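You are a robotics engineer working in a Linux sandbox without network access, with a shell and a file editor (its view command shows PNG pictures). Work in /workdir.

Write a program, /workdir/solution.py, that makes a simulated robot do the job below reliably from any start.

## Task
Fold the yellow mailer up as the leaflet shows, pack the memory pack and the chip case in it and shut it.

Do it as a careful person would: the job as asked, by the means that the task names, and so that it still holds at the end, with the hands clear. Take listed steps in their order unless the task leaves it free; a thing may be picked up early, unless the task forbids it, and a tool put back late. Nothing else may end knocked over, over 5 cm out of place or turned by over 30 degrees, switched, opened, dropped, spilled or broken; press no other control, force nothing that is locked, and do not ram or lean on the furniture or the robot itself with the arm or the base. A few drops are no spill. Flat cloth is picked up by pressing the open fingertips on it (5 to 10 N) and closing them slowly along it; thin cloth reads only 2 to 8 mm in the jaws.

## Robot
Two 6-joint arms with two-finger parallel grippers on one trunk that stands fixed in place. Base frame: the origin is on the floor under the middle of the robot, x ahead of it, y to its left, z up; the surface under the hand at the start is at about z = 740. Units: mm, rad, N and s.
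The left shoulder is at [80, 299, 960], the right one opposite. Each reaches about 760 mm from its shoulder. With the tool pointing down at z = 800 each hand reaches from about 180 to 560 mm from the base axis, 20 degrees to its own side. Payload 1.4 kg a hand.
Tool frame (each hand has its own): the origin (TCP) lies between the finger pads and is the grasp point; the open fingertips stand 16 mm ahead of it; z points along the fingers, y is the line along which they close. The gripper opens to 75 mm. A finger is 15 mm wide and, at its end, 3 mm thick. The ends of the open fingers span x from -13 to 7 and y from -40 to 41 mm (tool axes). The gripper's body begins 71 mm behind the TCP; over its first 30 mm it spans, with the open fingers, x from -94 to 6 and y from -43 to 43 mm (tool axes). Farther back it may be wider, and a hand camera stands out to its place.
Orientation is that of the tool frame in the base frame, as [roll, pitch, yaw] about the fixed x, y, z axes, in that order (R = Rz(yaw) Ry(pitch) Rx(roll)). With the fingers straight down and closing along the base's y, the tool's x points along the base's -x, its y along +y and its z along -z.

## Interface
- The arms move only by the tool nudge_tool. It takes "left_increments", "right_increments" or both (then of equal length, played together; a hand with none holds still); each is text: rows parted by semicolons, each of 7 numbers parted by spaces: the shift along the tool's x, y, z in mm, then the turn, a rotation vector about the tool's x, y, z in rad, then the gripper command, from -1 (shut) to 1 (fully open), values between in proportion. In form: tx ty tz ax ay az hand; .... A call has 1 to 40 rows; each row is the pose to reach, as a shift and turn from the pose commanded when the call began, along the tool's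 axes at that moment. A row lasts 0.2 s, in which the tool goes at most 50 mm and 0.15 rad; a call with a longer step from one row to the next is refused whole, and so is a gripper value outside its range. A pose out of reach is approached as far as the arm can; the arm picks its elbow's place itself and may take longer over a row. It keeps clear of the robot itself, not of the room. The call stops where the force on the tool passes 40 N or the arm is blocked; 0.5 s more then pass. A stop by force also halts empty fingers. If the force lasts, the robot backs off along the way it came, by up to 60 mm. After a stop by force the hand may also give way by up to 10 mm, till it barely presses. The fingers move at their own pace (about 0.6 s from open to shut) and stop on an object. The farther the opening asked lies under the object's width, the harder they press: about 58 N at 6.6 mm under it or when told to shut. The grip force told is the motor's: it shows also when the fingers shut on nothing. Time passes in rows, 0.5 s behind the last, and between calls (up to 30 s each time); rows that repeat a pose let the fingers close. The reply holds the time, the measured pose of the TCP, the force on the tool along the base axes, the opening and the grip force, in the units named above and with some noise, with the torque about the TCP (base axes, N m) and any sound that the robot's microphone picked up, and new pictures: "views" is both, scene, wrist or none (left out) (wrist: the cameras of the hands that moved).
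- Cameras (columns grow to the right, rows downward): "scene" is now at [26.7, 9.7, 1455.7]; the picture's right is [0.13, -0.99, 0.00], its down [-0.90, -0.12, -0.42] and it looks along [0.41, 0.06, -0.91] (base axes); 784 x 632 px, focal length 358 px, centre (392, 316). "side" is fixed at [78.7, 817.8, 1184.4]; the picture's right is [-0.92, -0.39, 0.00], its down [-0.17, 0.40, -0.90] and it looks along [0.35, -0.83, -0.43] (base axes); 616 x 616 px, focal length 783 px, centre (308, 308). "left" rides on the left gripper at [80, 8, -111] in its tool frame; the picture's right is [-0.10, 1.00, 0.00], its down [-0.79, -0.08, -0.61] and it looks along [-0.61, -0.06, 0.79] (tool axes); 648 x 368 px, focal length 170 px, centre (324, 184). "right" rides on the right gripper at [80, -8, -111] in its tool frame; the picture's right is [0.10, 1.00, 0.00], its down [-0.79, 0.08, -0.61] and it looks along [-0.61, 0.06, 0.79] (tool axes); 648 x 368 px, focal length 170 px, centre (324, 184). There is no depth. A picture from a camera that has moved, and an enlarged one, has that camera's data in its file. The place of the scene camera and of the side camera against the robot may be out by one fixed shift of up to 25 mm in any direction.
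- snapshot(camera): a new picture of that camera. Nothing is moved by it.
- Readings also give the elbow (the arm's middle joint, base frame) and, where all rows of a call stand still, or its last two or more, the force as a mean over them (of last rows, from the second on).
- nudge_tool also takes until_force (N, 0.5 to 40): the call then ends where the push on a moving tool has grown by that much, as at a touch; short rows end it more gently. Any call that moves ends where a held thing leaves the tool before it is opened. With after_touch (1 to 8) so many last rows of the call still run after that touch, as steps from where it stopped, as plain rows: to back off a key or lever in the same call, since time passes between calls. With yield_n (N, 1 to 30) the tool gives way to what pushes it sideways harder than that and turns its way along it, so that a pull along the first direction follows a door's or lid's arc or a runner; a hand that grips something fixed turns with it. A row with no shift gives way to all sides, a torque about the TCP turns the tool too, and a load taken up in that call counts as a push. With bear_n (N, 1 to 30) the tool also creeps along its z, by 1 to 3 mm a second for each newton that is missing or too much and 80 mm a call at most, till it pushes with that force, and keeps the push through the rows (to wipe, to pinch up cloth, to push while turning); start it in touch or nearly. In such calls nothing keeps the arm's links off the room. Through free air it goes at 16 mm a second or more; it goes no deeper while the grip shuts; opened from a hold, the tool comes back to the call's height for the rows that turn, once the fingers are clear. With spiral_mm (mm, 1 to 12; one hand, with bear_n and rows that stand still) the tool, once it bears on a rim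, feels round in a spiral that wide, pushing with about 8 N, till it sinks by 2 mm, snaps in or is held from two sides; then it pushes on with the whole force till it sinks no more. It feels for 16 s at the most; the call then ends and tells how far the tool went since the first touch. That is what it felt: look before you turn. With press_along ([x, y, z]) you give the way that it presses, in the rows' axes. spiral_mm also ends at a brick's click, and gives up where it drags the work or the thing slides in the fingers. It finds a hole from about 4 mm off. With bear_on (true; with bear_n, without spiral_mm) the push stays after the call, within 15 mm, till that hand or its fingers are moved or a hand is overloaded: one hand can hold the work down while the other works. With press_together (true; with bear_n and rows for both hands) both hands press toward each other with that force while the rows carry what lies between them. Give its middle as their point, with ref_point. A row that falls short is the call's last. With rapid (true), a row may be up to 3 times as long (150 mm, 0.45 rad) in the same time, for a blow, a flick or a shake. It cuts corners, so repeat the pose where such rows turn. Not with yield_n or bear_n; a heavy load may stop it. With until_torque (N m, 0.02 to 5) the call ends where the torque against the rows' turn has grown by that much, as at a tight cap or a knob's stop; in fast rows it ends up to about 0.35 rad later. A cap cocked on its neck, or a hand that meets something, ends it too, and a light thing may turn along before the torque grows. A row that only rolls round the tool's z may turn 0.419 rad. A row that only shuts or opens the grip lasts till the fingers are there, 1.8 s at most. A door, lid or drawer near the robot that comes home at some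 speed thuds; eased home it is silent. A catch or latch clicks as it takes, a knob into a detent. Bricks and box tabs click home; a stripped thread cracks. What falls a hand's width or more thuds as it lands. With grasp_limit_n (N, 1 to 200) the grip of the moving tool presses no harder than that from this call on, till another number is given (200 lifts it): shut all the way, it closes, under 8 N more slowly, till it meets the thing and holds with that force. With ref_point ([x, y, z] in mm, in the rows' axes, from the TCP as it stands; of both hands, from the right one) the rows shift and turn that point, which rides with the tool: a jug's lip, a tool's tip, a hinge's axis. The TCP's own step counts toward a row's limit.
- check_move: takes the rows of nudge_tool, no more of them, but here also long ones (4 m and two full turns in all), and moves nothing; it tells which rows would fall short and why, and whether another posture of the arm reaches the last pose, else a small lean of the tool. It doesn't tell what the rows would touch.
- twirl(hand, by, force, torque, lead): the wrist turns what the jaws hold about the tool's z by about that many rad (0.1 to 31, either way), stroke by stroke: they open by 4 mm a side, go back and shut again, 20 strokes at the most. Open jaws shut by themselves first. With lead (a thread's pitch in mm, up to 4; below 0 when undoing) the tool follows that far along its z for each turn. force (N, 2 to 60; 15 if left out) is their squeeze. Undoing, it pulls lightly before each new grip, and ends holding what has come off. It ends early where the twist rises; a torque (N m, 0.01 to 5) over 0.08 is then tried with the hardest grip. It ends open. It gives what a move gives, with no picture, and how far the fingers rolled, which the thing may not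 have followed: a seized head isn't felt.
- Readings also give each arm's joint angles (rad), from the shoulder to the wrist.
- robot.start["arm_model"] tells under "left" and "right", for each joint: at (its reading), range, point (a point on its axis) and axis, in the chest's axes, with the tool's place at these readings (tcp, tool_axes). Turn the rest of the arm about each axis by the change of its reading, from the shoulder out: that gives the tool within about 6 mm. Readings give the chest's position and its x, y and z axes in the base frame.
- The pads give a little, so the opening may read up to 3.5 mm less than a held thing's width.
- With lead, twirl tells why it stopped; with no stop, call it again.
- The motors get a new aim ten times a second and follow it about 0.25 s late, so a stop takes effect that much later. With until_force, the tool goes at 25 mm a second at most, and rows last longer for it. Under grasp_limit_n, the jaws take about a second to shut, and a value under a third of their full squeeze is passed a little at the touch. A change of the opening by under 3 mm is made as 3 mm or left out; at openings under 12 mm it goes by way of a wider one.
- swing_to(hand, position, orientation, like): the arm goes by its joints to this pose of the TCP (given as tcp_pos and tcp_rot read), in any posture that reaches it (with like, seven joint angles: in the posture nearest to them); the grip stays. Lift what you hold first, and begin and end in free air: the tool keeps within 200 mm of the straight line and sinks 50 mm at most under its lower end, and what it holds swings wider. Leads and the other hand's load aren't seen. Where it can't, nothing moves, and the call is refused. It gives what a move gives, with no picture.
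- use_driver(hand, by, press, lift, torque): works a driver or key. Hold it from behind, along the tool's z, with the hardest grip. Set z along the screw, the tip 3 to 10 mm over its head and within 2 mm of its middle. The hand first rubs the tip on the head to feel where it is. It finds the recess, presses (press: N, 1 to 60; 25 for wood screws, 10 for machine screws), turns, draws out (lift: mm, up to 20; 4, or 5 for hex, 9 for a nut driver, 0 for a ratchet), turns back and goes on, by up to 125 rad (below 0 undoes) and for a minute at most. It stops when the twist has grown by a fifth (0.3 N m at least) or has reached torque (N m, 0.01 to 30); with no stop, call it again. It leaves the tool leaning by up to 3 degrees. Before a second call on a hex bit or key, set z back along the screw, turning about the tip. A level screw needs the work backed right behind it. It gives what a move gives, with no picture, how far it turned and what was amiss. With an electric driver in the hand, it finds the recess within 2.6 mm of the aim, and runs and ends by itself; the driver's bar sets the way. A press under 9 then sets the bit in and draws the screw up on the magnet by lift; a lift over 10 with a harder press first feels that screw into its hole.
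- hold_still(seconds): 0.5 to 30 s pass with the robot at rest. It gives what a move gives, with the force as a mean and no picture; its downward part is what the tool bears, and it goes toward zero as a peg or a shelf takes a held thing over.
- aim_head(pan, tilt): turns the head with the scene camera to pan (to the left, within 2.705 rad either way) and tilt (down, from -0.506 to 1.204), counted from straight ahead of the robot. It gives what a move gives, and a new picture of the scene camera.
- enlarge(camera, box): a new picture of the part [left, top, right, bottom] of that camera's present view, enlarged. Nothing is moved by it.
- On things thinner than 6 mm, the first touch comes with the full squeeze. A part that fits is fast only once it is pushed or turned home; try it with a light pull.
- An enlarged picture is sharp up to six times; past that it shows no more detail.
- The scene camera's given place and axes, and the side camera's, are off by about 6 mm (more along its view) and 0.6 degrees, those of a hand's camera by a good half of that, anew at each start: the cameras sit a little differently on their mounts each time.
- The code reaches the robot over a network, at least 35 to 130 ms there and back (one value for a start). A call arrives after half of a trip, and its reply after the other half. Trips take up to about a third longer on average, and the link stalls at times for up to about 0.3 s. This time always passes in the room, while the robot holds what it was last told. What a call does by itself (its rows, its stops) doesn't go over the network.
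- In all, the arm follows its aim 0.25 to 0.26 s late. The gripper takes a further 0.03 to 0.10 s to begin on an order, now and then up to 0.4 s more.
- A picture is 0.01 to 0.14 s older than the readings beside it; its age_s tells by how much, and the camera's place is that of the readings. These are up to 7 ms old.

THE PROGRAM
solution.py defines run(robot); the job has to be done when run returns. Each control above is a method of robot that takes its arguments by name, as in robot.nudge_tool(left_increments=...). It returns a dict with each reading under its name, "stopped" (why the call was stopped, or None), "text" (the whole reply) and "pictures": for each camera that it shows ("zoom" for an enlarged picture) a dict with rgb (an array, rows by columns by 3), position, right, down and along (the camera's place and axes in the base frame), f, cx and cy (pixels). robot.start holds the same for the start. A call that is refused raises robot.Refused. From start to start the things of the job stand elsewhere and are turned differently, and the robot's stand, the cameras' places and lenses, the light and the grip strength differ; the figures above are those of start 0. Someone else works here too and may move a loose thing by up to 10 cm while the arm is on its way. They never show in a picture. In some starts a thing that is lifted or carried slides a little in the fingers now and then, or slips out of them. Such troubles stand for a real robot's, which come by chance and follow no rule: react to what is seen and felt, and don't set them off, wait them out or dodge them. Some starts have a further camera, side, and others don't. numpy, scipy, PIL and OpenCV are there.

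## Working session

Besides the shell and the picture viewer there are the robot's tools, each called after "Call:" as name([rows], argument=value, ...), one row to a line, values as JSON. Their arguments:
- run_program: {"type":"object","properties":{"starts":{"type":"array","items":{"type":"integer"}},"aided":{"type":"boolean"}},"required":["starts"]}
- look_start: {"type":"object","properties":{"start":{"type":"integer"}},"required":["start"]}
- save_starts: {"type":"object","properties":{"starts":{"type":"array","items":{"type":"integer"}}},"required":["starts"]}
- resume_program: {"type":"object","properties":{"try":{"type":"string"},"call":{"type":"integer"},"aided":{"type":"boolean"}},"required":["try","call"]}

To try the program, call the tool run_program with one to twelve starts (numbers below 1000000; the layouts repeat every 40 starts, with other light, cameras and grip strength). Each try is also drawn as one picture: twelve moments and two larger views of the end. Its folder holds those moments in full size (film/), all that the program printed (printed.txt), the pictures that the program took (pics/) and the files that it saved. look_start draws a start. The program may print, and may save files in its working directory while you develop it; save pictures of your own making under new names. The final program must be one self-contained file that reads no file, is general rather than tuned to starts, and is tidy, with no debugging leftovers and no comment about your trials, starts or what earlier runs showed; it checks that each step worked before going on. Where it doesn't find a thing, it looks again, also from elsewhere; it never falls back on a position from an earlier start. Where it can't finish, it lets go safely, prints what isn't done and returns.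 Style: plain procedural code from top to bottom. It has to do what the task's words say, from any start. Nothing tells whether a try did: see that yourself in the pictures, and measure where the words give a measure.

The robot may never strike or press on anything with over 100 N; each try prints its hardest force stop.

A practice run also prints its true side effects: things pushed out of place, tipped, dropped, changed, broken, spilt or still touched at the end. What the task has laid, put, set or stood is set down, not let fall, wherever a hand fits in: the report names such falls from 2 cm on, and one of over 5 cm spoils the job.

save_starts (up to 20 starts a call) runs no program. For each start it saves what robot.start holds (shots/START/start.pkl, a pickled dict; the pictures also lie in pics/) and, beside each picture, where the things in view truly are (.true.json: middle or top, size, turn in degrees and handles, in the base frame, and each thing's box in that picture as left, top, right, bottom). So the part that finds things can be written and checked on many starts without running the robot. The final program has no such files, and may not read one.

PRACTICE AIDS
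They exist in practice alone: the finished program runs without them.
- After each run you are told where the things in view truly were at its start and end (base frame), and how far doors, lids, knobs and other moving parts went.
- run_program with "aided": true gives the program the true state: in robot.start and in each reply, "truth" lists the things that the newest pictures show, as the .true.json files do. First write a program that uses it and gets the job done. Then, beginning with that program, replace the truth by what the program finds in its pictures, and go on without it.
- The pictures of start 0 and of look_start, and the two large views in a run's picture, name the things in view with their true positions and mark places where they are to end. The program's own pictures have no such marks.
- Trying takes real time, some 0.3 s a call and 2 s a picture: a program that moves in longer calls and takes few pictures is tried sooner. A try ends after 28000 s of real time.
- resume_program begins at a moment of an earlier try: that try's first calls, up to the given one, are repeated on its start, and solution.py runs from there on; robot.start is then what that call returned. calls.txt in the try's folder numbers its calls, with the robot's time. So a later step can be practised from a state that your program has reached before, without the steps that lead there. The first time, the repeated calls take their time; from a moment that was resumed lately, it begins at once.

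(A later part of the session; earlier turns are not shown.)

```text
truly, at the start (base frame, mm): yellow mailer middle [399.0, -60.0, 741.0], turned -147.0 degrees; memory pack middle [374.0, 265.0, 748.0], turned 71.0 degrees; yellow mailer inside top [401.0, -63.0, 743.0], turned -147.0 degrees; chip case middle [356.0, -342.0, 748.0], turned 12.0 degrees; yellow mailer front wall middle [354.0, 8.0, 741.0], turned to 0.0 degrees (shut 90.0, open 0.0); yellow mailer right front ear middle [263.0, -53.0, 741.0], turned to -0.0 degrees (shut 90.0, open 0.0); yellow mailer left front ear middle [447.0, 67.0, 741.0], turned to -0.0 degrees (shut 90.0, open 0.0); yellow mailer right outer wall middle [298.0, -126.0, 741.0], turned to -0.0 degrees (shut 90.0, open 0.0); yellow mailer right wall top middle [270.0, -144.0, 741.0], turned to -0.0 degrees (shut 90.0, open 0.0); yellow mailer right inner wall middle [244.0, -161.0, 741.0], turned to -0.0 degrees (shut 90.0, open 0.0); yellow mailer left outer wall middle [499.0, 7.0, 741.0], turned to -0.0 degrees (shut 90.0, open 0.0); yellow mailer back wall middle [443.0, -127.0, 741.0], turned to -0.0 degrees (shut 90.0, open 0.0); yellow mailer right back ear middle [350.0, -186.0, 741.0], turned to 0.0 degrees (shut 90.0, open 0.0); yellow mailer left wall top middle [527.0, 25.0, 741.0], turned to -0.0 degrees (shut 90.0, open 0.0); yellow mailer left inner wall middle [554.0, 42.0, 741.0], turned to -0.0 degrees (shut 90.0, open 0.0); yellow mailer left back ear middle [534.0, -66.0, 741.0], turned to 0.0 degrees (shut 90.0, open 0.0)
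truly, at the end (base frame, mm): yellow mailer middle [384.0, 3.0, 741.0], turned -91.0 degrees; memory pack middle [394.0, 3.0, 751.0], turned -92.0 degrees; yellow mailer inside top [388.0, 3.0, 743.0], turned -91.0 degrees; chip case middle [391.0, 5.0, 767.0], turned 0.0 degrees; yellow mailer left wall top middle [386.0, 91.0, 800.0], turned to 94.1 degrees (shut 90.0, open 0.0); yellow mailer right wall top middle [383.0, -84.0, 800.0], turned to 93.6 degrees (shut 90.0, open 0.0); yellow mailer left front ear middle [356.0, 91.0, 770.0], turned to 89.4 degrees (shut 90.0, open 0.0); yellow mailer right front ear middle [354.0, -84.0, 770.0], turned to 89.4 degrees (shut 90.0, open 0.0); yellow mailer left outer wall middle [386.0, 94.0, 771.0], turned to 89.6 degrees (shut 90.0, open 0.0); yellow mailer right outer wall middle [383.0, -88.0, 771.0], turned to 89.5 degrees (shut 90.0, open 0.0); yellow mailer left inner wall middle [386.0, 87.0, 771.0], turned to 85.2 degrees (shut 90.0, open 0.0); yellow mailer left lid wing middle [387.0, 83.0, 777.0], turned to 89.0 degrees (shut 90.0, open 0.0); yellow mailer right inner wall middle [383.0, -81.0, 771.0], turned to 85.7 degrees (shut 90.0, open 0.0); yellow mailer right lid wing middle [384.0, -77.0, 777.0], turned to 89.1 degrees (shut 90.0, open 0.0); yellow mailer left back ear middle [414.0, 90.0, 769.0], turned to 89.5 degrees (shut 90.0, open 0.0); yellow mailer right back ear middle [412.0, -85.0, 769.0], turned to 89.5 degrees (shut 90.0, open 0.0)
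truly, parts that move: yellow mailer front wall turns from 90 (shut) to 0 (open) degrees: 0 at the start, -4.5 to 147.1 on the way, 89.2 at the end; yellow mailer right front ear turns from 90 (shut) to 0 (open) degrees: -0 at the start, -23.6 to 155.1 on the way, 89.4 at the end; yellow mailer left front ear turns from 90 (shut) to 0 (open) degrees: -0 at the start, -23.6 to 158.7 on the way, 89.4 at the end; yellow mailer right outer wall turns from 90 (shut) to 0 (open) degrees: -0 at the start, -0.1 to 90.4 on the way, 89.5 at the end; yellow mailer right wall top turns from 90 (shut) to 0 (open) degrees: -0 at the start, -0.2 to 94.3 on the way, 93.6 at the end; yellow mailer right inner wall turns from 90 (shut) to 0 (open) degrees: -0 at the start, -0 to 111.2 on the way, 85.7 at the end; yellow mailer left outer wall turns from 90 (shut) to 0 (open) degrees: -0 at the start, -0.1 to 90.5 on the way, 89.6 at the end; yellow mailer back wall turns from 90 (shut) to 0 (open) degrees: -0 at the start, -0.1 to 150.3 on the way, 91.3 at the end
The mailer is folded, packed and shut.
calls 530 clock 1076.7 clicks 2

start 179: the program ran to its end; ended at 1043 s after 494 calls; force stops 0; side effects: none; picture: runs/123_start179/film.png
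truly, at the start (base frame, mm): yellow mailer middle [461.0, -6.0, 741.0], turned -136.0 degrees; memory pack middle [377.0, 345.0, 748.0], turned 116.0 degrees; yellow mailer inside top [464.0, -8.0, 743.0], turned -136.0 degrees; chip case middle [467.0, -308.0, 748.0], turned 4.0 degrees; yellow mailer front wall middle [404.0, 52.0, 741.0], turned to 0.0 degrees (shut 90.0, open 0.0); yellow mailer right front ear middle [327.0, -26.0, 741.0], turned to -0.0 degrees (shut 90.0, open 0.0); yellow mailer left front ear middle [484.0, 128.0, 741.0], turned to -0.0 degrees (shut 90.0, open 0.0); yellow mailer right outer wall middle [375.0, -90.0, 741.0], turned to -0.0 degrees (shut 90.0, open 0.0); yellow mailer left outer wall middle [547.0, 79.0, 741.0], turned to -0.0 degrees (shut 90.0, open 0.0); yellow mailer right wall top middle [352.0, -113.0, 741.0], turned to -0.0 degrees (shut 90.0, open 0.0); yellow mailer left wall top middle [570.0, 102.0, 741.0], turned to -0.0 degrees (shut 90.0, open 0.0); yellow mailer right inner wall middle [329.0, -135.0, 741.0], turned to -0.0 degrees (shut 90.0, open 0.0); yellow mailer left inner wall middle [593.0, 124.0, 741.0], turned to -0.0 degrees (shut 90.0, open 0.0); yellow mailer back wall middle [518.0, -63.0, 741.0], turned to -0.0 degrees (shut 90.0, open 0.0); yellow mailer right back ear middle [438.0, -139.0, 741.0], turned to 0.0 degrees (shut 90.0, open 0.0); yellow mailer left back ear middle [595.0, 15.0, 741.0], turned to 0.0 degrees (shut 90.0, open 0.0)
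truly, at the end (base frame, mm): yellow mailer middle [392.0, 6.0, 741.0], turned -90.0 degrees; memory pack middle [397.0, 7.0, 751.0], turned 89.0 degrees; yellow mailer inside top [396.0, 6.0, 743.0], turned -90.0 degrees; chip case middle [398.0, 8.0, 767.0], turned -1.0 degrees; yellow mailer left wall top middle [392.0, 93.0, 800.0], turned to 93.5 degrees (shut 90.0, open 0.0); yellow mailer left front ear middle [363.0, 93.0, 770.0], turned to 89.4 degrees (shut 90.0, open 0.0); yellow mailer right wall top middle [393.0, -82.0, 800.0], turned to 93.8 degrees (shut 90.0, open 0.0); yellow mailer left outer wall middle [392.0, 97.0, 771.0], turned to 89.5 degrees (shut 90.0, open 0.0); yellow mailer right front ear middle [363.0, -82.0, 770.0], turned to 89.4 degrees (shut 90.0, open 0.0); yellow mailer left inner wall middle [392.0, 89.0, 771.0], turned to 85.8 degrees (shut 90.0, open 0.0); yellow mailer left lid wing middle [393.0, 85.0, 777.0], turned to 89.0 degrees (shut 90.0, open 0.0); yellow mailer right outer wall middle [393.0, -85.0, 771.0], turned to 89.5 degrees (shut 90.0, open 0.0); yellow mailer right inner wall middle [393.0, -78.0, 771.0], turned to 85.5 degrees (shut 90.0, open 0.0); yellow mailer right lid wing middle [394.0, -74.0, 777.0], turned to 89.1 degrees (shut 90.0, open 0.0); yellow mailer left back ear middle [420.0, 93.0, 769.0], turned to 89.5 degrees (shut 90.0, open 0.0); yellow mailer right back ear middle [421.0, -82.0, 769.0], turned to 89.5 degrees (shut 90.0, open 0.0)
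truly, parts that move: yellow mailer front wall turns from 90 (shut) to 0 (open) degrees: 0 at the start, -4.1 to 145.7 on the way, 89.2 at the end; yellow mailer right front ear turns from 90 (shut) to 0 (open) degrees: -0 at the start, -20.1 to 156.3 on the way, 89.4 at the end; yellow mailer left front ear turns from 90 (shut) to 0 (open) degrees: -0 at the start, -20.1 to 159.2 on the way, 89.4 at the end; yellow mailer right outer wall turns from 90 (shut) to 0 (open) degrees: -0 at the start, -0.1 to 90.4 on the way, 89.5 at the end; yellow mailer left outer wall turns from 90 (shut) to 0 (open) degrees: -0 at the start, -0.1 to 90.5 on the way, 89.5 at the end; yellow mailer right wall top turns from 90 (shut) to 0 (open) degrees: -0 at the start, -0.4 to 94.3 on the way, 93.8 at the end; yellow mailer left wall top turns from 90 (shut) to 0 (open) degrees: -0 at the start, -0.5 to 94.2 on the way, 93.5 at the end; yellow mailer right inner wall turns from 90 (shut) to 0 (open) degrees: -0 at the start, -0 to 111.2 on the way, 85.5 at the end
The mailer is folded, packed and shut.
calls 494 clock 1043.3 clicks 2

start 180: the program ran to its end; ended at 1037 s after 520 calls; force stops 0; side effects: none; picture: runs/123_start180/film.png
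truly, at the start (base frame, mm): yellow mailer middle [488.0, -157.0, 741.0], turned -56.0 degrees; memory pack middle [450.0, 270.0, 748.0], turned 15.0 degrees; yellow mailer inside top [492.0, -155.0, 743.0], turned -56.0 degrees; chip case middle [481.0, -391.0, 748.0], turned 30.0 degrees; yellow mailer right front ear middle [483.0, -293.0, 741.0], turned to -0.0 degrees (shut 90.0, open 0.0)
truly, at the end (base frame, mm): yellow mailer middle [396.0, 5.0, 741.0], turned -90.0 degrees; memory pack middle [403.0, 7.0, 751.0], turned -89.0 degrees; yellow mailer inside top [400.0, 5.0, 743.0], turned -90.0 degrees; chip case middle [400.0, 4.0, 767.0], turned 2.0 degrees; yellow mailer left wall top middle [395.0, 93.0, 800.0], turned to 94.1 degrees (shut 90.0, open 0.0); yellow mailer left front ear middle [366.0, 93.0, 770.0], turned to 89.4 degrees (shut 90.0, open 0.0); yellow mailer right wall top middle [396.0, -83.0, 800.0], turned to 94.3 degrees (shut 90.0, open 0.0); yellow mailer right front ear middle [367.0, -83.0, 770.0], turned to 89.4 degrees (shut 90.0, open 0.0); yellow mailer left outer wall middle [395.0, 96.0, 771.0], turned to 89.6 degrees (shut 90.0, open 0.0); yellow mailer right outer wall middle [396.0, -86.0, 771.0], turned to 89.6 degrees (shut 90.0, open 0.0); yellow mailer left inner wall middle [395.0, 89.0, 771.0], turned to 85.1 degrees (shut 90.0, open 0.0); yellow mailer left lid wing middle [396.0, 85.0, 777.0], turned to 89.0 degrees (shut 90.0, open 0.0); yellow mailer right inner wall middle [396.0, -79.0, 771.0], turned to 85.0 degrees (shut 90.0, open 0.0); yellow mailer right lid wing middle [397.0, -75.0, 777.0], turned to 89.0 degrees (shut 90.0, open 0.0); yellow mailer left back ear middle [424.0, 93.0, 769.0],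 turned to 89.5 degrees (shut 90.0, open 0.0); yellow mailer right back ear middle [424.0, -82.0, 769.0], turned to 89.5 degrees (shut 90.0, open 0.0)
truly, parts that move: yellow mailer right front ear turns from 90 (shut) to 0 (open) degrees: -0 at the start, -17.9 to 152.1 on the way, 89.4 at the end; yellow mailer front wall turns from 90 (shut) to 0 (open) degrees: 0 at the start, -4.5 to 144.8 on the way, 89.2 at the end; yellow mailer left front ear turns from 90 (shut) to 0 (open) degrees: -0 at the start, -17.9 to 156.9 on the way, 89.4 at the end; yellow mailer right outer wall turns from 90 (shut) to 0 (open) degrees: -0 at the start, -0.1 to 90.4 on the way, 89.6 at the end; yellow mailer right wall top turns from 90 (shut) to 0 (open) degrees: -0 at the start, -0.2 to 94.9 on the way, 94.3 at the end; yellow mailer right inner wall turns from 90 (shut) to 0 (open) degrees: -0 at the start, -0 to 110.3 on the way, 85 at the end; yellow mailer left outer wall turns from 90 (shut) to 0 (open) degrees: -0 at the start, -0.1 to 90.4 on the way, 89.6 at the end; yellow mailer left wall top turns from 90 (shut) to 0 (open) degrees: -0 at the start, -0 to 94.9 on the way, 94.1 at the end
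The mailer is folded, packed and shut.
calls 520 clock 1036.5 clicks 2

start 198: the program ran to its end; ended at 1096 s after 523 calls; force stops 0; side effects: none; picture: runs/123_start198/film.png
truly, at the start (base frame, mm): yellow mailer middle [509.0, 21.0, 741.0], turned -127.0 degrees; memory pack middle [450.0, 403.0, 748.0], turned 27.0 degrees; yellow mailer inside top [513.0, 19.0, 743.0], turned -127.0 degrees; chip case middle [537.0, -248.0, 748.0], turned -22.0 degrees; yellow mailer front wall middle [445.0, 69.0, 741.0], turned to 0.0 degrees (shut 90.0, open 0.0); yellow mailer left front ear middle [511.0, 157.0, 741.0], turned to -0.0 degrees (shut 90.0, open 0.0); yellow mailer right front ear middle [380.0, -20.0, 741.0], turned to -0.0 degrees (shut 90.0, open 0.0); yellow mailer left outer wall middle [581.0, 118.0, 741.0], turned to -0.0 degrees (shut 90.0, open 0.0); yellow mailer left wall top middle [601.0, 144.0, 741.0], turned to -0.0 degrees (shut 90.0, open 0.0); yellow mailer left inner wall middle [620.0, 170.0, 741.0], turned to -0.0 degrees (shut 90.0, open 0.0); yellow mailer right outer wall middle [438.0, -76.0, 741.0], turned to -0.0 degrees (shut 90.0, open 0.0); yellow mailer right wall top middle [418.0, -102.0, 741.0], turned to -0.0 degrees (shut 90.0, open 0.0); yellow mailer back wall middle [575.0, -27.0, 741.0], turned to -0.0 degrees (shut 90.0, open 0.0); yellow mailer left back ear middle [639.0, 62.0, 741.0], turned to 0.0 degrees (shut 90.0, open 0.0); yellow mailer right inner wall middle [399.0, -128.0, 741.0], turned to -0.0 degrees (shut 90.0, open 0.0); yellow mailer right back ear middle [508.0, -115.0, 741.0], turned to 0.0 degrees (shut 90.0, open 0.0)
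truly, at the end (base frame, mm): yellow mailer middle [389.0, 7.0, 741.0], turned -91.0 degrees; memory pack middle [398.0, 8.0, 751.0], turned -92.0 degrees; yellow mailer inside top [393.0, 7.0, 743.0], turned -91.0 degrees; chip case middle [391.0, 7.0, 767.0], turned 1.0 degrees; yellow mailer right wall top middle [387.0, -80.0, 800.0], turned to 92.7 degrees (shut 90.0, open 0.0); yellow mailer right front ear middle [357.0, -79.0, 770.0], turned to 89.4 degrees (shut 90.0, open 0.0); yellow mailer left wall top middle [391.0, 95.0, 800.0], turned to 90.6 degrees (shut 90.0, open 0.0); yellow mailer left front ear middle [362.0, 96.0, 770.0], turned to 89.4 degrees (shut 90.0, open 0.0); yellow mailer right outer wall middle [387.0, -84.0, 771.0], turned to 89.5 degrees (shut 90.0, open 0.0); yellow mailer right inner wall middle [387.0, -76.0, 772.0], turned to 86.6 degrees (shut 90.0, open 0.0); yellow mailer left outer wall middle [392.0, 98.0, 771.0], turned to 89.5 degrees (shut 90.0, open 0.0); yellow mailer right lid wing middle [388.0, -72.0, 777.0], turned to 89.0 degrees (shut 90.0, open 0.0); yellow mailer left inner wall middle [391.0, 91.0, 772.0], turned to 88.7 degrees (shut 90.0, open 0.0); yellow mailer left lid wing middle [392.0, 87.0, 777.0], turned to 89.0 degrees (shut 90.0, open 0.0); yellow mailer right back ear middle [415.0, -81.0, 769.0], turned to 89.5 degrees (shut 90.0, open 0.0); yellow mailer left back ear middle [420.0, 94.0, 769.0], turned to 89.5 degrees (shut 90.0, open 0.0)
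truly, parts that move: yellow mailer front wall turns from 90 (shut) to 0 (open) degrees: 0 at the start, -4 to 146.6 on the way, 89.2 at the end; yellow mailer left front ear turns from 90 (shut) to 0 (open) degrees: -0 at the start, -22.5 to 157.6 on the way, 89.4 at the end; yellow mailer right front ear turns from 90 (shut) to 0 (open) degrees: -0 at the start, -22.5 to 153.1 on the way, 89.4 at the end; yellow mailer left outer wall turns from 90 (shut) to 0 (open) degrees: -0 at the start, -0.3 to 90.5 on the way, 89.5 at the end; yellow mailer left wall top turns from 90 (shut) to 0 (open) degrees: -0 at the start, -0 to 91.5 on the way, 90.6 at the end; yellow mailer left inner wall turns from 90 (shut) to 0 (open) degrees: -0 at the start, -0 to 111.5 on the way, 88.7 at the end; yellow mailer right outer wall turns from 90 (shut) to 0 (open) degrees: -0 at the start, -0.1 to 90.4 on the way, 89.5 at the end; yellow mailer right wall top turns from 90 (shut) to 0 (open) degrees: -0 at the start, -0.5 to 93.6 on the way, 92.7 at the end
The mailer is folded, packed and shut.
calls 523 clock 1096.0 clicks 2

start 199: the program ran to its end; ended at 1122 s after 571 calls; force stops 0; side effects: none; picture: runs/123_start199/film.png
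truly, at the start (base frame, mm): yellow mailer middle [494.0, 147.0, 741.0], turned -81.0 degrees; memory pack middle [452.0, 458.0, 748.0], turned 111.0 degrees; yellow mailer inside top [498.0, 148.0, 743.0], turned -81.0 degrees; chip case middle [470.0, -182.0, 748.0], turned 14.0 degrees; yellow mailer left inner wall middle [466.0, 331.0, 741.0], turned to -0.0 degrees (shut 90.0, open 0.0); yellow mailer left wall top middle [471.0, 299.0, 741.0], turned to -0.0 degrees (shut 90.0, open 0.0); yellow mailer left front ear middle [399.0, 244.0, 741.0], turned to -0.0 degrees (shut 90.0, open 0.0); yellow mailer left outer wall middle [476.0, 267.0, 741.0], turned to -0.0 degrees (shut 90.0, open 0.0)
truly, at the end (base frame, mm): yellow mailer middle [382.0, 7.0, 741.0], turned -91.0 degrees; memory pack middle [390.0, 7.0, 751.0], turned -91.0 degrees; yellow mailer inside top [386.0, 7.0, 743.0], turned -91.0 degrees; chip case middle [389.0, 6.0, 767.0], turned -1.0 degrees; yellow mailer left wall top middle [384.0, 95.0, 800.0], turned to 93.3 degrees (shut 90.0, open 0.0); yellow mailer left front ear middle [355.0, 95.0, 770.0], turned to 89.4 degrees (shut 90.0, open 0.0); yellow mailer right wall top middle [381.0, -81.0, 800.0], turned to 91.3 degrees (shut 90.0, open 0.0); yellow mailer right front ear middle [351.0, -80.0, 770.0], turned to 89.4 degrees (shut 90.0, open 0.0); yellow mailer left outer wall middle [384.0, 98.0, 771.0], turned to 89.5 degrees (shut 90.0, open 0.0); yellow mailer right outer wall middle [381.0, -84.0, 771.0], turned to 89.5 degrees (shut 90.0, open 0.0); yellow mailer left inner wall middle [384.0, 91.0, 771.0], turned to 86.0 degrees (shut 90.0, open 0.0); yellow mailer left lid wing middle [385.0, 87.0, 777.0],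 turned to 89.0 degrees (shut 90.0, open 0.0); yellow mailer right inner wall middle [381.0, -77.0, 772.0], turned to 88.0 degrees (shut 90.0, open 0.0); yellow mailer right lid wing middle [382.0, -73.0, 777.0], turned to 89.0 degrees (shut 90.0, open 0.0); yellow mailer left back ear middle [412.0, 94.0, 769.0], turned to 89.5 degrees (shut 90.0, open 0.0); yellow mailer right back ear middle [409.0, -81.0, 769.0], turned to 89.5 degrees (shut 90.0, open 0.0)
truly, parts that move: yellow mailer left inner wall turns from 90 (shut) to 0 (open) degrees: -0 at the start, -0 to 111 on the way, 86 at the end; yellow mailer left wall top turns from 90 (shut) to 0 (open) degrees: -0 at the start, -0 to 94.7 on the way, 93.3 at the end; yellow mailer left front ear turns from 90 (shut) to 0 (open) degrees: -0 at the start, -24.6 to 158.3 on the way, 89.4 at the end; yellow mailer left outer wall turns from 90 (shut) to 0 (open) degrees: -0 at the start, -0.2 to 90.5 on the way, 89.5 at the end; yellow mailer front wall turns from 90 (shut) to 0 (open) degrees: 0 at the start, -4.2 to 147.4 on the way, 89.2 at the end; yellow mailer left back ear turns from 90 (shut) to 0 (open) degrees: 0 at the start, -33.7 to 161.7 on the way, 89.5 at the end; yellow mailer right front ear turns from 90 (shut) to 0 (open) degrees: -0 at the start, -24.6 to 156.9 on the way, 89.4 at the end; yellow mailer right wall top turns from 90 (shut) to 0 (open) degrees: -0 at the start, -0.1 to 93.5 on the way, 91.3 at the end
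The mailer is folded, packed and shut.
calls 571 clock 1122.3 clicks 2

start 195: the program ran to its end; ended at 1194 s after 585 calls; force stops 1, the hardest at 40 N; side effects: none; picture: runs/123_start195/film.png
truly, at the start (base frame, mm): yellow mailer middle [319.0, 119.0, 741.0], turned 2.0 degrees; memory pack middle [313.0, 421.0, 748.0], turned -164.0 degrees; yellow mailer inside top [319.0, 123.0, 743.0], turned 2.0 degrees; chip case middle [383.0, -228.0, 748.0], turned 6.0 degrees; yellow mailer lid middle [315.0, 280.0, 741.0], turned to -0.0 degrees (shut 90.0, open 0.0); yellow mailer left lid wing middle [214.0, 277.0, 741.0], turned to 0.0 degrees (shut 90.0, open 0.0); yellow mailer tuck flap middle [313.0, 356.0, 741.0], turned to -0.0 degrees (shut 90.0, open 0.0); yellow mailer back wall middle [317.0, 201.0, 741.0], turned to -0.0 degrees (shut 90.0, open 0.0); yellow mailer left back ear middle [207.0, 196.0, 741.0], turned to 0.0 degrees (shut 90.0, open 0.0); yellow mailer right lid wing middle [416.0, 283.0, 741.0], turned to 0.0 degrees (shut 90.0, open 0.0); yellow mailer left front ear middle [212.0, 37.0, 741.0], turned to -0.0 degrees (shut 90.0, open 0.0); yellow mailer front wall middle [322.0, 39.0, 741.0], turned to 0.0 degrees (shut 90.0, open 0.0); yellow mailer right back ear middle [427.0, 202.0, 741.0], turned to 0.0 degrees (shut 90.0, open 0.0); yellow mailer left outer wall middle [199.0, 116.0, 741.0], turned to -0.0 degrees (shut 90.0, open 0.0); yellow mailer left wall top middle [166.0, 115.0, 741.0], turned to -0.0 degrees (shut 90.0, open 0.0); yellow mailer left inner wall middle [134.0, 114.0, 741.0], turned to -0.0 degrees (shut 90.0, open 0.0)
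truly, at the end (base frame, mm): yellow mailer middle [394.0, 4.0, 741.0], turned -91.0 degrees; memory pack middle [400.0, 7.0, 751.0], turned 87.0 degrees; yellow mailer inside top [398.0, 4.0, 743.0], turned -91.0 degrees; chip case middle [405.0, 2.0, 767.0], turned -1.0 degrees; yellow mailer right wall top middle [392.0, -84.0, 800.0], turned to 93.8 degrees (shut 90.0, open 0.0); yellow mailer right lid wing middle [389.0, -76.0, 812.0], turned to 88.4 degrees (shut 90.0, open 0.0); yellow mailer right front ear middle [363.0, -83.0, 769.0], turned to 89.5 degrees (shut 90.0, open 0.0); yellow mailer left wall top middle [396.0, 91.0, 800.0], turned to 92.7 degrees (shut 90.0, open 0.0); yellow mailer left lid wing middle [392.0, 84.0, 812.0], turned to 88.1 degrees (shut 90.0, open 0.0); yellow mailer left front ear middle [367.0, 92.0, 769.0], turned to 89.5 degrees (shut 90.0, open 0.0); yellow mailer right outer wall middle [392.0, -87.0, 771.0], turned to 89.6 degrees (shut 90.0, open 0.0); yellow mailer right inner wall middle [392.0, -80.0, 771.0], turned to 85.5 degrees (shut 90.0, open 0.0); yellow mailer left outer wall middle [396.0, 95.0, 771.0], turned to 89.5 degrees (shut 90.0, open 0.0); yellow mailer left inner wall middle [396.0, 88.0, 772.0], turned to 86.6 degrees (shut 90.0, open 0.0); yellow mailer right back ear middle [420.0, -85.0, 769.0], turned to 89.5 degrees (shut 90.0, open 0.0); yellow mailer left back ear middle [424.0, 91.0, 769.0], turned to 89.5 degrees (shut 90.0, open 0.0)
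truly, parts that move: yellow mailer lid turns from 90 (shut) to 0 (open) degrees: -0 at the start, -5.3 to 86.5 on the way, 53.4 at the end; yellow mailer left lid wing turns from 90 (shut) to 0 (open) degrees: 0 at the start, 0 to 148.2 on the way, 88.1 at the end; yellow mailer tuck flap turns from 90 (shut) to 0 (open) degrees: -0 at the start, -0 to 115.8 on the way, 53.6 at the end; yellow mailer back wall turns from 90 (shut) to 0 (open) degrees: -0 at the start, -0.1 to 151.3 on the way, 91.2 at the end; yellow mailer left back ear turns from 90 (shut) to 0 (open) degrees: 0 at the start, -38.3 to 160.3 on the way, 89.5 at the end; yellow mailer right lid wing turns from 90 (shut) to 0 (open) degrees: 0 at the start, 0 to 152.5 on the way, 88.4 at the end; yellow mailer left front ear turns from 90 (shut) to 0 (open) degrees: -0 at the start, -25.1 to 159.1 on the way, 89.5 at the end; yellow mailer front wall turns from 90 (shut) to 0 (open) degrees: 0 at the start, -5.3 to 147.6 on the way, 90.9 at the end
While trying to slide the mailer to the middle: the arms were stopped (stopped in row 9 (right hand): the force on the tool passed its limit at 40 N (the readings are from after the stop); the commanded pose is now the measured one).
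While trying to shut the lid: the left hand cannot reach [452. 156. 861.].
While trying to shut the lid: the left hand cannot reach [452. 156. 861.].
While trying to shut the lid: the left hand cannot reach [452. 156. 861.].
Not done: could not shut the lid, nor what comes after it: 4 tries did not do it.
calls 585 clock 1193.8 clicks 2

start 186: the program ran to its end; ended at 1118 s after 543 calls; force stops 1, the hardest at 40 N; side effects: none; picture: runs/123_start186/film.png
truly, at the start (base frame, mm): yellow mailer middle [327.0, 150.0, 741.0], turned -109.0 degrees; memory pack middle [334.0, 447.0, 748.0], turned 77.0 degrees; yellow mailer inside top [331.0, 149.0, 743.0], turned -109.0 degrees; chip case middle [373.0, -185.0, 748.0], turned -8.0 degrees; yellow mailer right wall top middle [277.0, 5.0, 741.0], turned to -0.0 degrees (shut 90.0, open 0.0); yellow mailer right inner wall middle [266.0, -25.0, 741.0], turned to -0.0 degrees (shut 90.0, open 0.0); yellow mailer left wall top middle [378.0, 295.0, 741.0], turned to -0.0 degrees (shut 90.0, open 0.0); yellow mailer right outer wall middle [288.0, 36.0, 741.0], turned to -0.0 degrees (shut 90.0, open 0.0); yellow mailer left outer wall middle [367.0, 264.0, 741.0], turned to -0.0 degrees (shut 90.0, open 0.0); yellow mailer left inner wall middle [389.0, 325.0, 741.0], turned to -0.0 degrees (shut 90.0, open 0.0); yellow mailer left front ear middle [289.0, 280.0, 741.0], turned to -0.0 degrees (shut 90.0, open 0.0); yellow mailer right front ear middle [216.0, 73.0, 741.0], turned to -0.0 degrees (shut 90.0, open 0.0); yellow mailer right back ear middle [366.0, 20.0, 741.0], turned to 0.0 degrees (shut 90.0, open 0.0); yellow mailer left back ear middle [439.0, 227.0, 741.0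], turned to 0.0 degrees (shut 90.0, open 0.0); yellow mailer front wall middle [251.0, 177.0, 741.0], turned to 0.0 degrees (shut 90.0, open 0.0); yellow mailer right lid wing middle [446.0, 2.0, 741.0], turned to 0.0 degrees (shut 90.0, open 0.0)
truly, at the end (base frame, mm): yellow mailer middle [389.0, 1.0, 741.0], turned -90.0 degrees; memory pack middle [397.0, -1.0, 751.0], turned -92.0 degrees; yellow mailer inside top [393.0, 1.0, 743.0], turned -90.0 degrees; chip case middle [395.0, 0.0, 767.0], turned 0.0 degrees; yellow mailer left wall top middle [389.0, 88.0, 800.0], turned to 93.3 degrees (shut 90.0, open 0.0); yellow mailer left front ear middle [360.0, 88.0, 770.0], turned to 89.5 degrees (shut 90.0, open 0.0); yellow mailer right wall top middle [389.0, -87.0, 800.0], turned to 92.3 degrees (shut 90.0, open 0.0); yellow mailer right front ear middle [360.0, -87.0, 770.0], turned to 89.4 degrees (shut 90.0, open 0.0); yellow mailer left outer wall middle [389.0, 92.0, 771.0], turned to 89.5 degrees (shut 90.0, open 0.0); yellow mailer right outer wall middle [389.0, -90.0, 771.0], turned to 89.5 degrees (shut 90.0, open 0.0); yellow mailer left inner wall middle [389.0, 85.0, 771.0], turned to 86.0 degrees (shut 90.0, open 0.0); yellow mailer left lid wing middle [390.0, 81.0, 777.0], turned to 89.0 degrees (shut 90.0, open 0.0); yellow mailer right inner wall middle [389.0, -83.0, 772.0], turned to 87.0 degrees (shut 90.0, open 0.0); yellow mailer right lid wing middle [390.0, -79.0, 777.0], turned to 89.3 degrees (shut 90.0, open 0.0); yellow mailer left back ear middle [418.0, 88.0, 769.0], turned to 89.5 degrees (shut 90.0, open 0.0); yellow mailer right back ear middle [417.0, -87.0, 769.0], turned to 89.5 degrees (shut 90.0, open 0.0)
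truly, parts that move: yellow mailer right wall top turns from 90 (shut) to 0 (open) degrees: -0 at the start, -1 to 93.4 on the way, 92.3 at the end; yellow mailer right inner wall turns from 90 (shut) to 0 (open) degrees: -0 at the start, -0.1 to 111.3 on the way, 87 at the end; yellow mailer left wall top turns from 90 (shut) to 0 (open) degrees: -0 at the start, -0.2 to 94.4 on the way, 93.3 at the end; yellow mailer right outer wall turns from 90 (shut) to 0 (open) degrees: -0 at the start, -0.2 to 90.4 on the way, 89.5 at the end; yellow mailer left outer wall turns from 90 (shut) to 0 (open) degrees: -0 at the start, -0.1 to 90.5 on the way, 89.5 at the end; yellow mailer left inner wall turns from 90 (shut) to 0 (open) degrees: -0 at the start, -0 to 110.3 on the way, 86 at the end; yellow mailer left front ear turns from 90 (shut) to 0 (open) degrees: -0 at the start, -22.3 to 161.8 on the way, 89.5 at the end; yellow mailer right front ear turns from 90 (shut) to 0 (open) degrees: -0 at the start, -22.3 to 156.4 on the way, 89.4 at the end
While trying to slide the mailer to the middle: the arms were stopped (stopped in row 5 (left hand): the force on the tool passed its limit at 40 N (the readings are from after the stop); the commanded pose is now the measured one).
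The mailer is folded, packed and shut.
calls 543 clock 1118.1 clicks 2
```

```bash
cd /workdir; grep -h '^S ' runs/123_*/log.txt | cut -c1-150 | sed 's/(7.5, 12, 4)//'; grep -h 'shut the lid' runs/123_*/log.txt | sed 's/fr=.*ba=/ba=/; s/lfe.*//' | cut -c1-200
```

```text
S left 0  | u88.4 v-4.9 z20.4 Fz5 gap9.0 N24  | u87.9 v-7.6 z16.9 Fz26 gap9.0 N24 | o=90.3 w=81.3 i=99.1 CLICK
S right 0  | u87.9 v-4.6 z20.6 Fz4 gap8.7 N22  | u87.5 v-7.2 z17.4 Fz24 gap9.0 N23 | o=90.2 w=75.3 i=104.9 
S right 1 (8, 12, 4) | u88.5 v-4.7 z20.6 Fz-1 gap8.7 N33  | u88.0 v-7.9 z17.1 Fz26 gap8.7 N34 | o=90.1 w=75.7 i=104.6 
S right 2 (7, 12, 4) | u88.1 v-3.8 z21.8 Fz1 gap8.7 N34  | u87.7 v-6.5 z18.1 Fz25 gap8.7 N34 | o=90.2 w=76.6 i=103.7 
S right 3  | u88.4 v-3.5 z21.9 Fz-1 gap8.7 N34  | u87.5 v-7.0 z18.3 Fz25 gap8.7 N34 | o=90.2 w=76.9 i=103.4 
S right 4 (8, 12, 4) | u87.7 v-3.2 z22.1 Fz-0 gap9.3 N10  | u88.1 v-4.9 z13.4 Fz21 gap9.3 N15 | o=90.2 w=80.5 i=99.9 CLICK
S left 0  | u88.7 v-3.8 z21.2 Fz4 gap9.0 N11  | u89.3 v-5.4 z7.6 Fz15 gap9.3 N12 | o=89.9 w=83.5 i=97.0 CLICK
S right 0  | u88.2 v-4.9 z20.8 Fz5 gap9.0 N10  | u88.4 v-7.0 z6.6 Fz13 gap9.3 N11 | o=89.7 w=81.7 i=98.6 CLICK
S left 0  | u87.9 v-5.3 z21.0 Fz6 gap8.8 N23  | u87.9 v-7.8 z18.0 Fz27 gap8.8 N23 | o=90.2 w=71.7 i=108.4 
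S left 1 (8, 12, 4) | u88.2 v-4.8 z20.3 Fz0 gap9.1 N10  | u88.1 v-6.9 z12.0 Fz20 gap9.4 N12 | o=89.8 w=81.5 i=98.9 CLICK
S right 0  | u87.6 v-5.0 z19.8 Fz4 gap9.0 N12  | u86.7 v-7.1 z12.8 Fz21 gap9.4 N13 | o=90.1 w=81.6 i=98.8 CLICK
S left 0  | u88.1 v-4.9 z23.4 Fz4 gap9.0 N14  | u88.5 v-5.7 z12.9 Fz18 gap9.2 N16 | o=90.2 w=82.8 i=97.7 CLICK
S right 0  | u88.0 v-4.9 z20.6 Fz5 gap9.1 N8  | u88.0 v-7.9 z3.6 Fz12 gap9.4 N9 | o=90.0 w=82.9 i=97.5 CLICK
S left 0  | u88.2 v-6.1 z20.4 Fz4 gap9.0 N13  | u90.5 v-6.2 z13.9 Fz18 gap9.0 N18 | o=90.1 w=82.6 i=97.9 CLICK
S right 0  | u87.8 v-5.8 z19.8 Fz4 gap8.8 N20  | u88.8 v-7.6 z16.4 Fz24 gap9.0 N21 | o=90.0 w=81.1 i=99.3 CLICK
S left 0  | u88.7 v-5.2 z20.4 Fz4 gap8.7 N21  | u87.7 v-8.1 z17.3 Fz26 gap9.0 N22 | o=90.0 w=74.3 i=105.9 
S left 1 (8, 12, 4) | u88.8 v-3.7 z21.1 Fz0 gap9.2 N8  | u88.1 v-6.8 z6.2 Fz15 gap9.2 N9 | o=89.8 w=83.2 i=97.2 CLICK
S right 0  | u88.2 v-5.8 z19.7 Fz4 gap9.0 N15  | u87.7 v-8.4 z15.7 Fz24 gap9.2 N16 | o=90.1 w=81.3 i=99.1 CLICK
S left 0  | u87.9 v-4.3 z21.1 Fz6 gap9.0 N14  | u88.7 v-5.4 z10.8 Fz17 gap9.3 N15 | o=90.0 w=81.6 i=98.8 CLICK
S right 0  | u87.4 v-4.7 z20.4 Fz5 gap9.0 N10  | u87.2 v-6.8 z11.8 Fz18 gap9.3 N15 | o=90.0 w=80.6 i=99.8 CLICK
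S left 0  | u89.4 v-3.7 z22.3 Fz5 gap8.8 N19  | u89.5 v-5.6 z16.6 Fz23 gap9.1 N21 | o=90.0 w=83.4 i=97.1 CLICK
S right 0  | u87.2 v-3.7 z20.4 Fz5 gap9.0 N12  | u88.2 v-5.0 z8.7 Fz15 gap9.4 N12 | o=89.6 w=82.8 i=97.7 CLICK
S left 0  | u88.3 v-3.3 z20.1 Fz4 gap9.2 N9  | u89.7 v-4.6 z10.4 Fz17 gap9.2 N15 | o=89.8 w=82.4 i=98.0 CLICK
S right 0  | u88.3 v-4.6 z20.5 Fz4 gap8.8 N15  | u88.5 v-5.7 z12.1 Fz20 gap9.2 N16 | o=90.0 w=80.8 i=99.6 CLICK
S left 0  | u87.6 v-4.8 z20.4 Fz4 gap8.8 N17  | u88.5 v-5.9 z15.3 Fz24 gap9.2 N19 | o=90.1 w=82.8 i=97.6 CLICK
S right 0  | u87.2 v-4.9 z19.8 Fz4 gap9.0 N14  | u89.2 v-5.5 z13.9 Fz21 gap9.4 N16 | o=90.0 w=82.0 i=98.4 CLICK
S left 0  | u87.8 v-4.4 z21.8 Fz5 gap8.8 N14  | u86.4 v-6.7 z12.2 Fz21 gap9.2 N16 | o=90.3 w=82.3 i=98.1 CLICK
S right 0  | u88.1 v-4.0 z23.0 Fz6 gap8.8 N15  | u89.3 v-4.8 z14.4 Fz20 gap9.2 N16 | o=90.0 w=81.9 i=98.6 CLICK
S left 0  | u88.3 v-1.8 z23.2 Fz5 gap8.9 N18  | u88.8 v-2.9 z14.4 Fz20 gap9.2 N19 | o=90.1 w=82.8 i=97.6 CLICK
S right 0  | u87.2 v-2.2 z22.8 Fz5 gap9.0 N13  | u88.7 v-3.0 z9.7 Fz16 gap9.2 N15 | o=90.1 w=82.4 i=98.0 CLICK
L523 1076s [shut the lid] [392.9   2.2] -89.5 moved [0.5 9. ] 0.5 ba=92 li=91 tu=85 
L546 1083s [shut the lid] [388.    5.6] -90.2 moved [-2.9  7.5] -0.7 ba=93 li=89 tu=85 
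L505 1043s [shut the lid] [392.7   0.2] -88.9 moved [ 1.4 10.3] 1.4 ba=93 li=88 tu=86 
L497 1007s [shut the lid] [388.7  -3.2] -90.2 moved [0.8 9. ] 1.1 ba=92 li=89 tu=85 
L511 1044s [shut the lid] [389.9   0.7] -89.3 moved [0.  7.7] 0.6 ba=91 li=91 tu=84 
L530 1076s [shut the lid] [386.5   2.4] -90.6 moved [-0.  6.] -0.6 ba=93 li=86 tu=116 
L494 1043s [shut the lid] [394.2   6.8] -89.7 moved [-1.5  9.5] 0.3 ba=93 li=87 tu=86 
L520 1036s [shut the lid] [396.8   4. ] -89.3 moved [-0.3  8.8] 0.7 ba=93 li=88 tu=86 
L543 1118s [shut the lid] [389.3   2.9] -90.9 moved [-1.7  8.8] -1.1 ba=93 li=88 tu=87 
L560 1153s [shut the lid] [398.   -2.3] -91.5 moved [ 0.9 15. ] -0.0 ba=93 li=52 tu=58 
While trying to shut the lid: the left hand cannot reach [452. 156. 861.].
L567 1162s [shut the lid] [398.   -2.3] -91.5 moved [0. 0.] 0.0 ba=93 li=52 tu=58 
While trying to shut the lid: the left hand cannot reach [452. 156. 861.].
L574 1173s [shut the lid] [398.   -2.3] -91.5 moved [0. 0.] 0.0 ba=93 li=52 tu=58 
While trying to shut the lid: the left hand cannot reach [452. 156. 861.].
L581 1184s [shut the lid] [398.   -2.3] -91.5 moved [0. 0.] 0.0 ba=93 li=52 tu=58 
Not done: could not shut the lid, nor what comes after it: 4 tries did not do it.
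L523 1096s [shut the lid] [391.5  -0.2] -91.4 moved [-2.1  8.7] -1.0 ba=93 li=87 tu=86 
L515 1037s [shut the lid] [393.5  13. ] -89.0 moved [-11.4   9.5] 1.6 ba=88 li=4 tu=58 
L532 1070s [shut the lid] [378.5   0.5] -89.5 moved [-0.5 -1.5] 0.5 ba=89 li=4 tu=57 
L571 1122s [shut the lid] [385.2   4.5] -90.8 moved [-3.9  6.8] -1.3 ba=93 li=89 tu=86 
```

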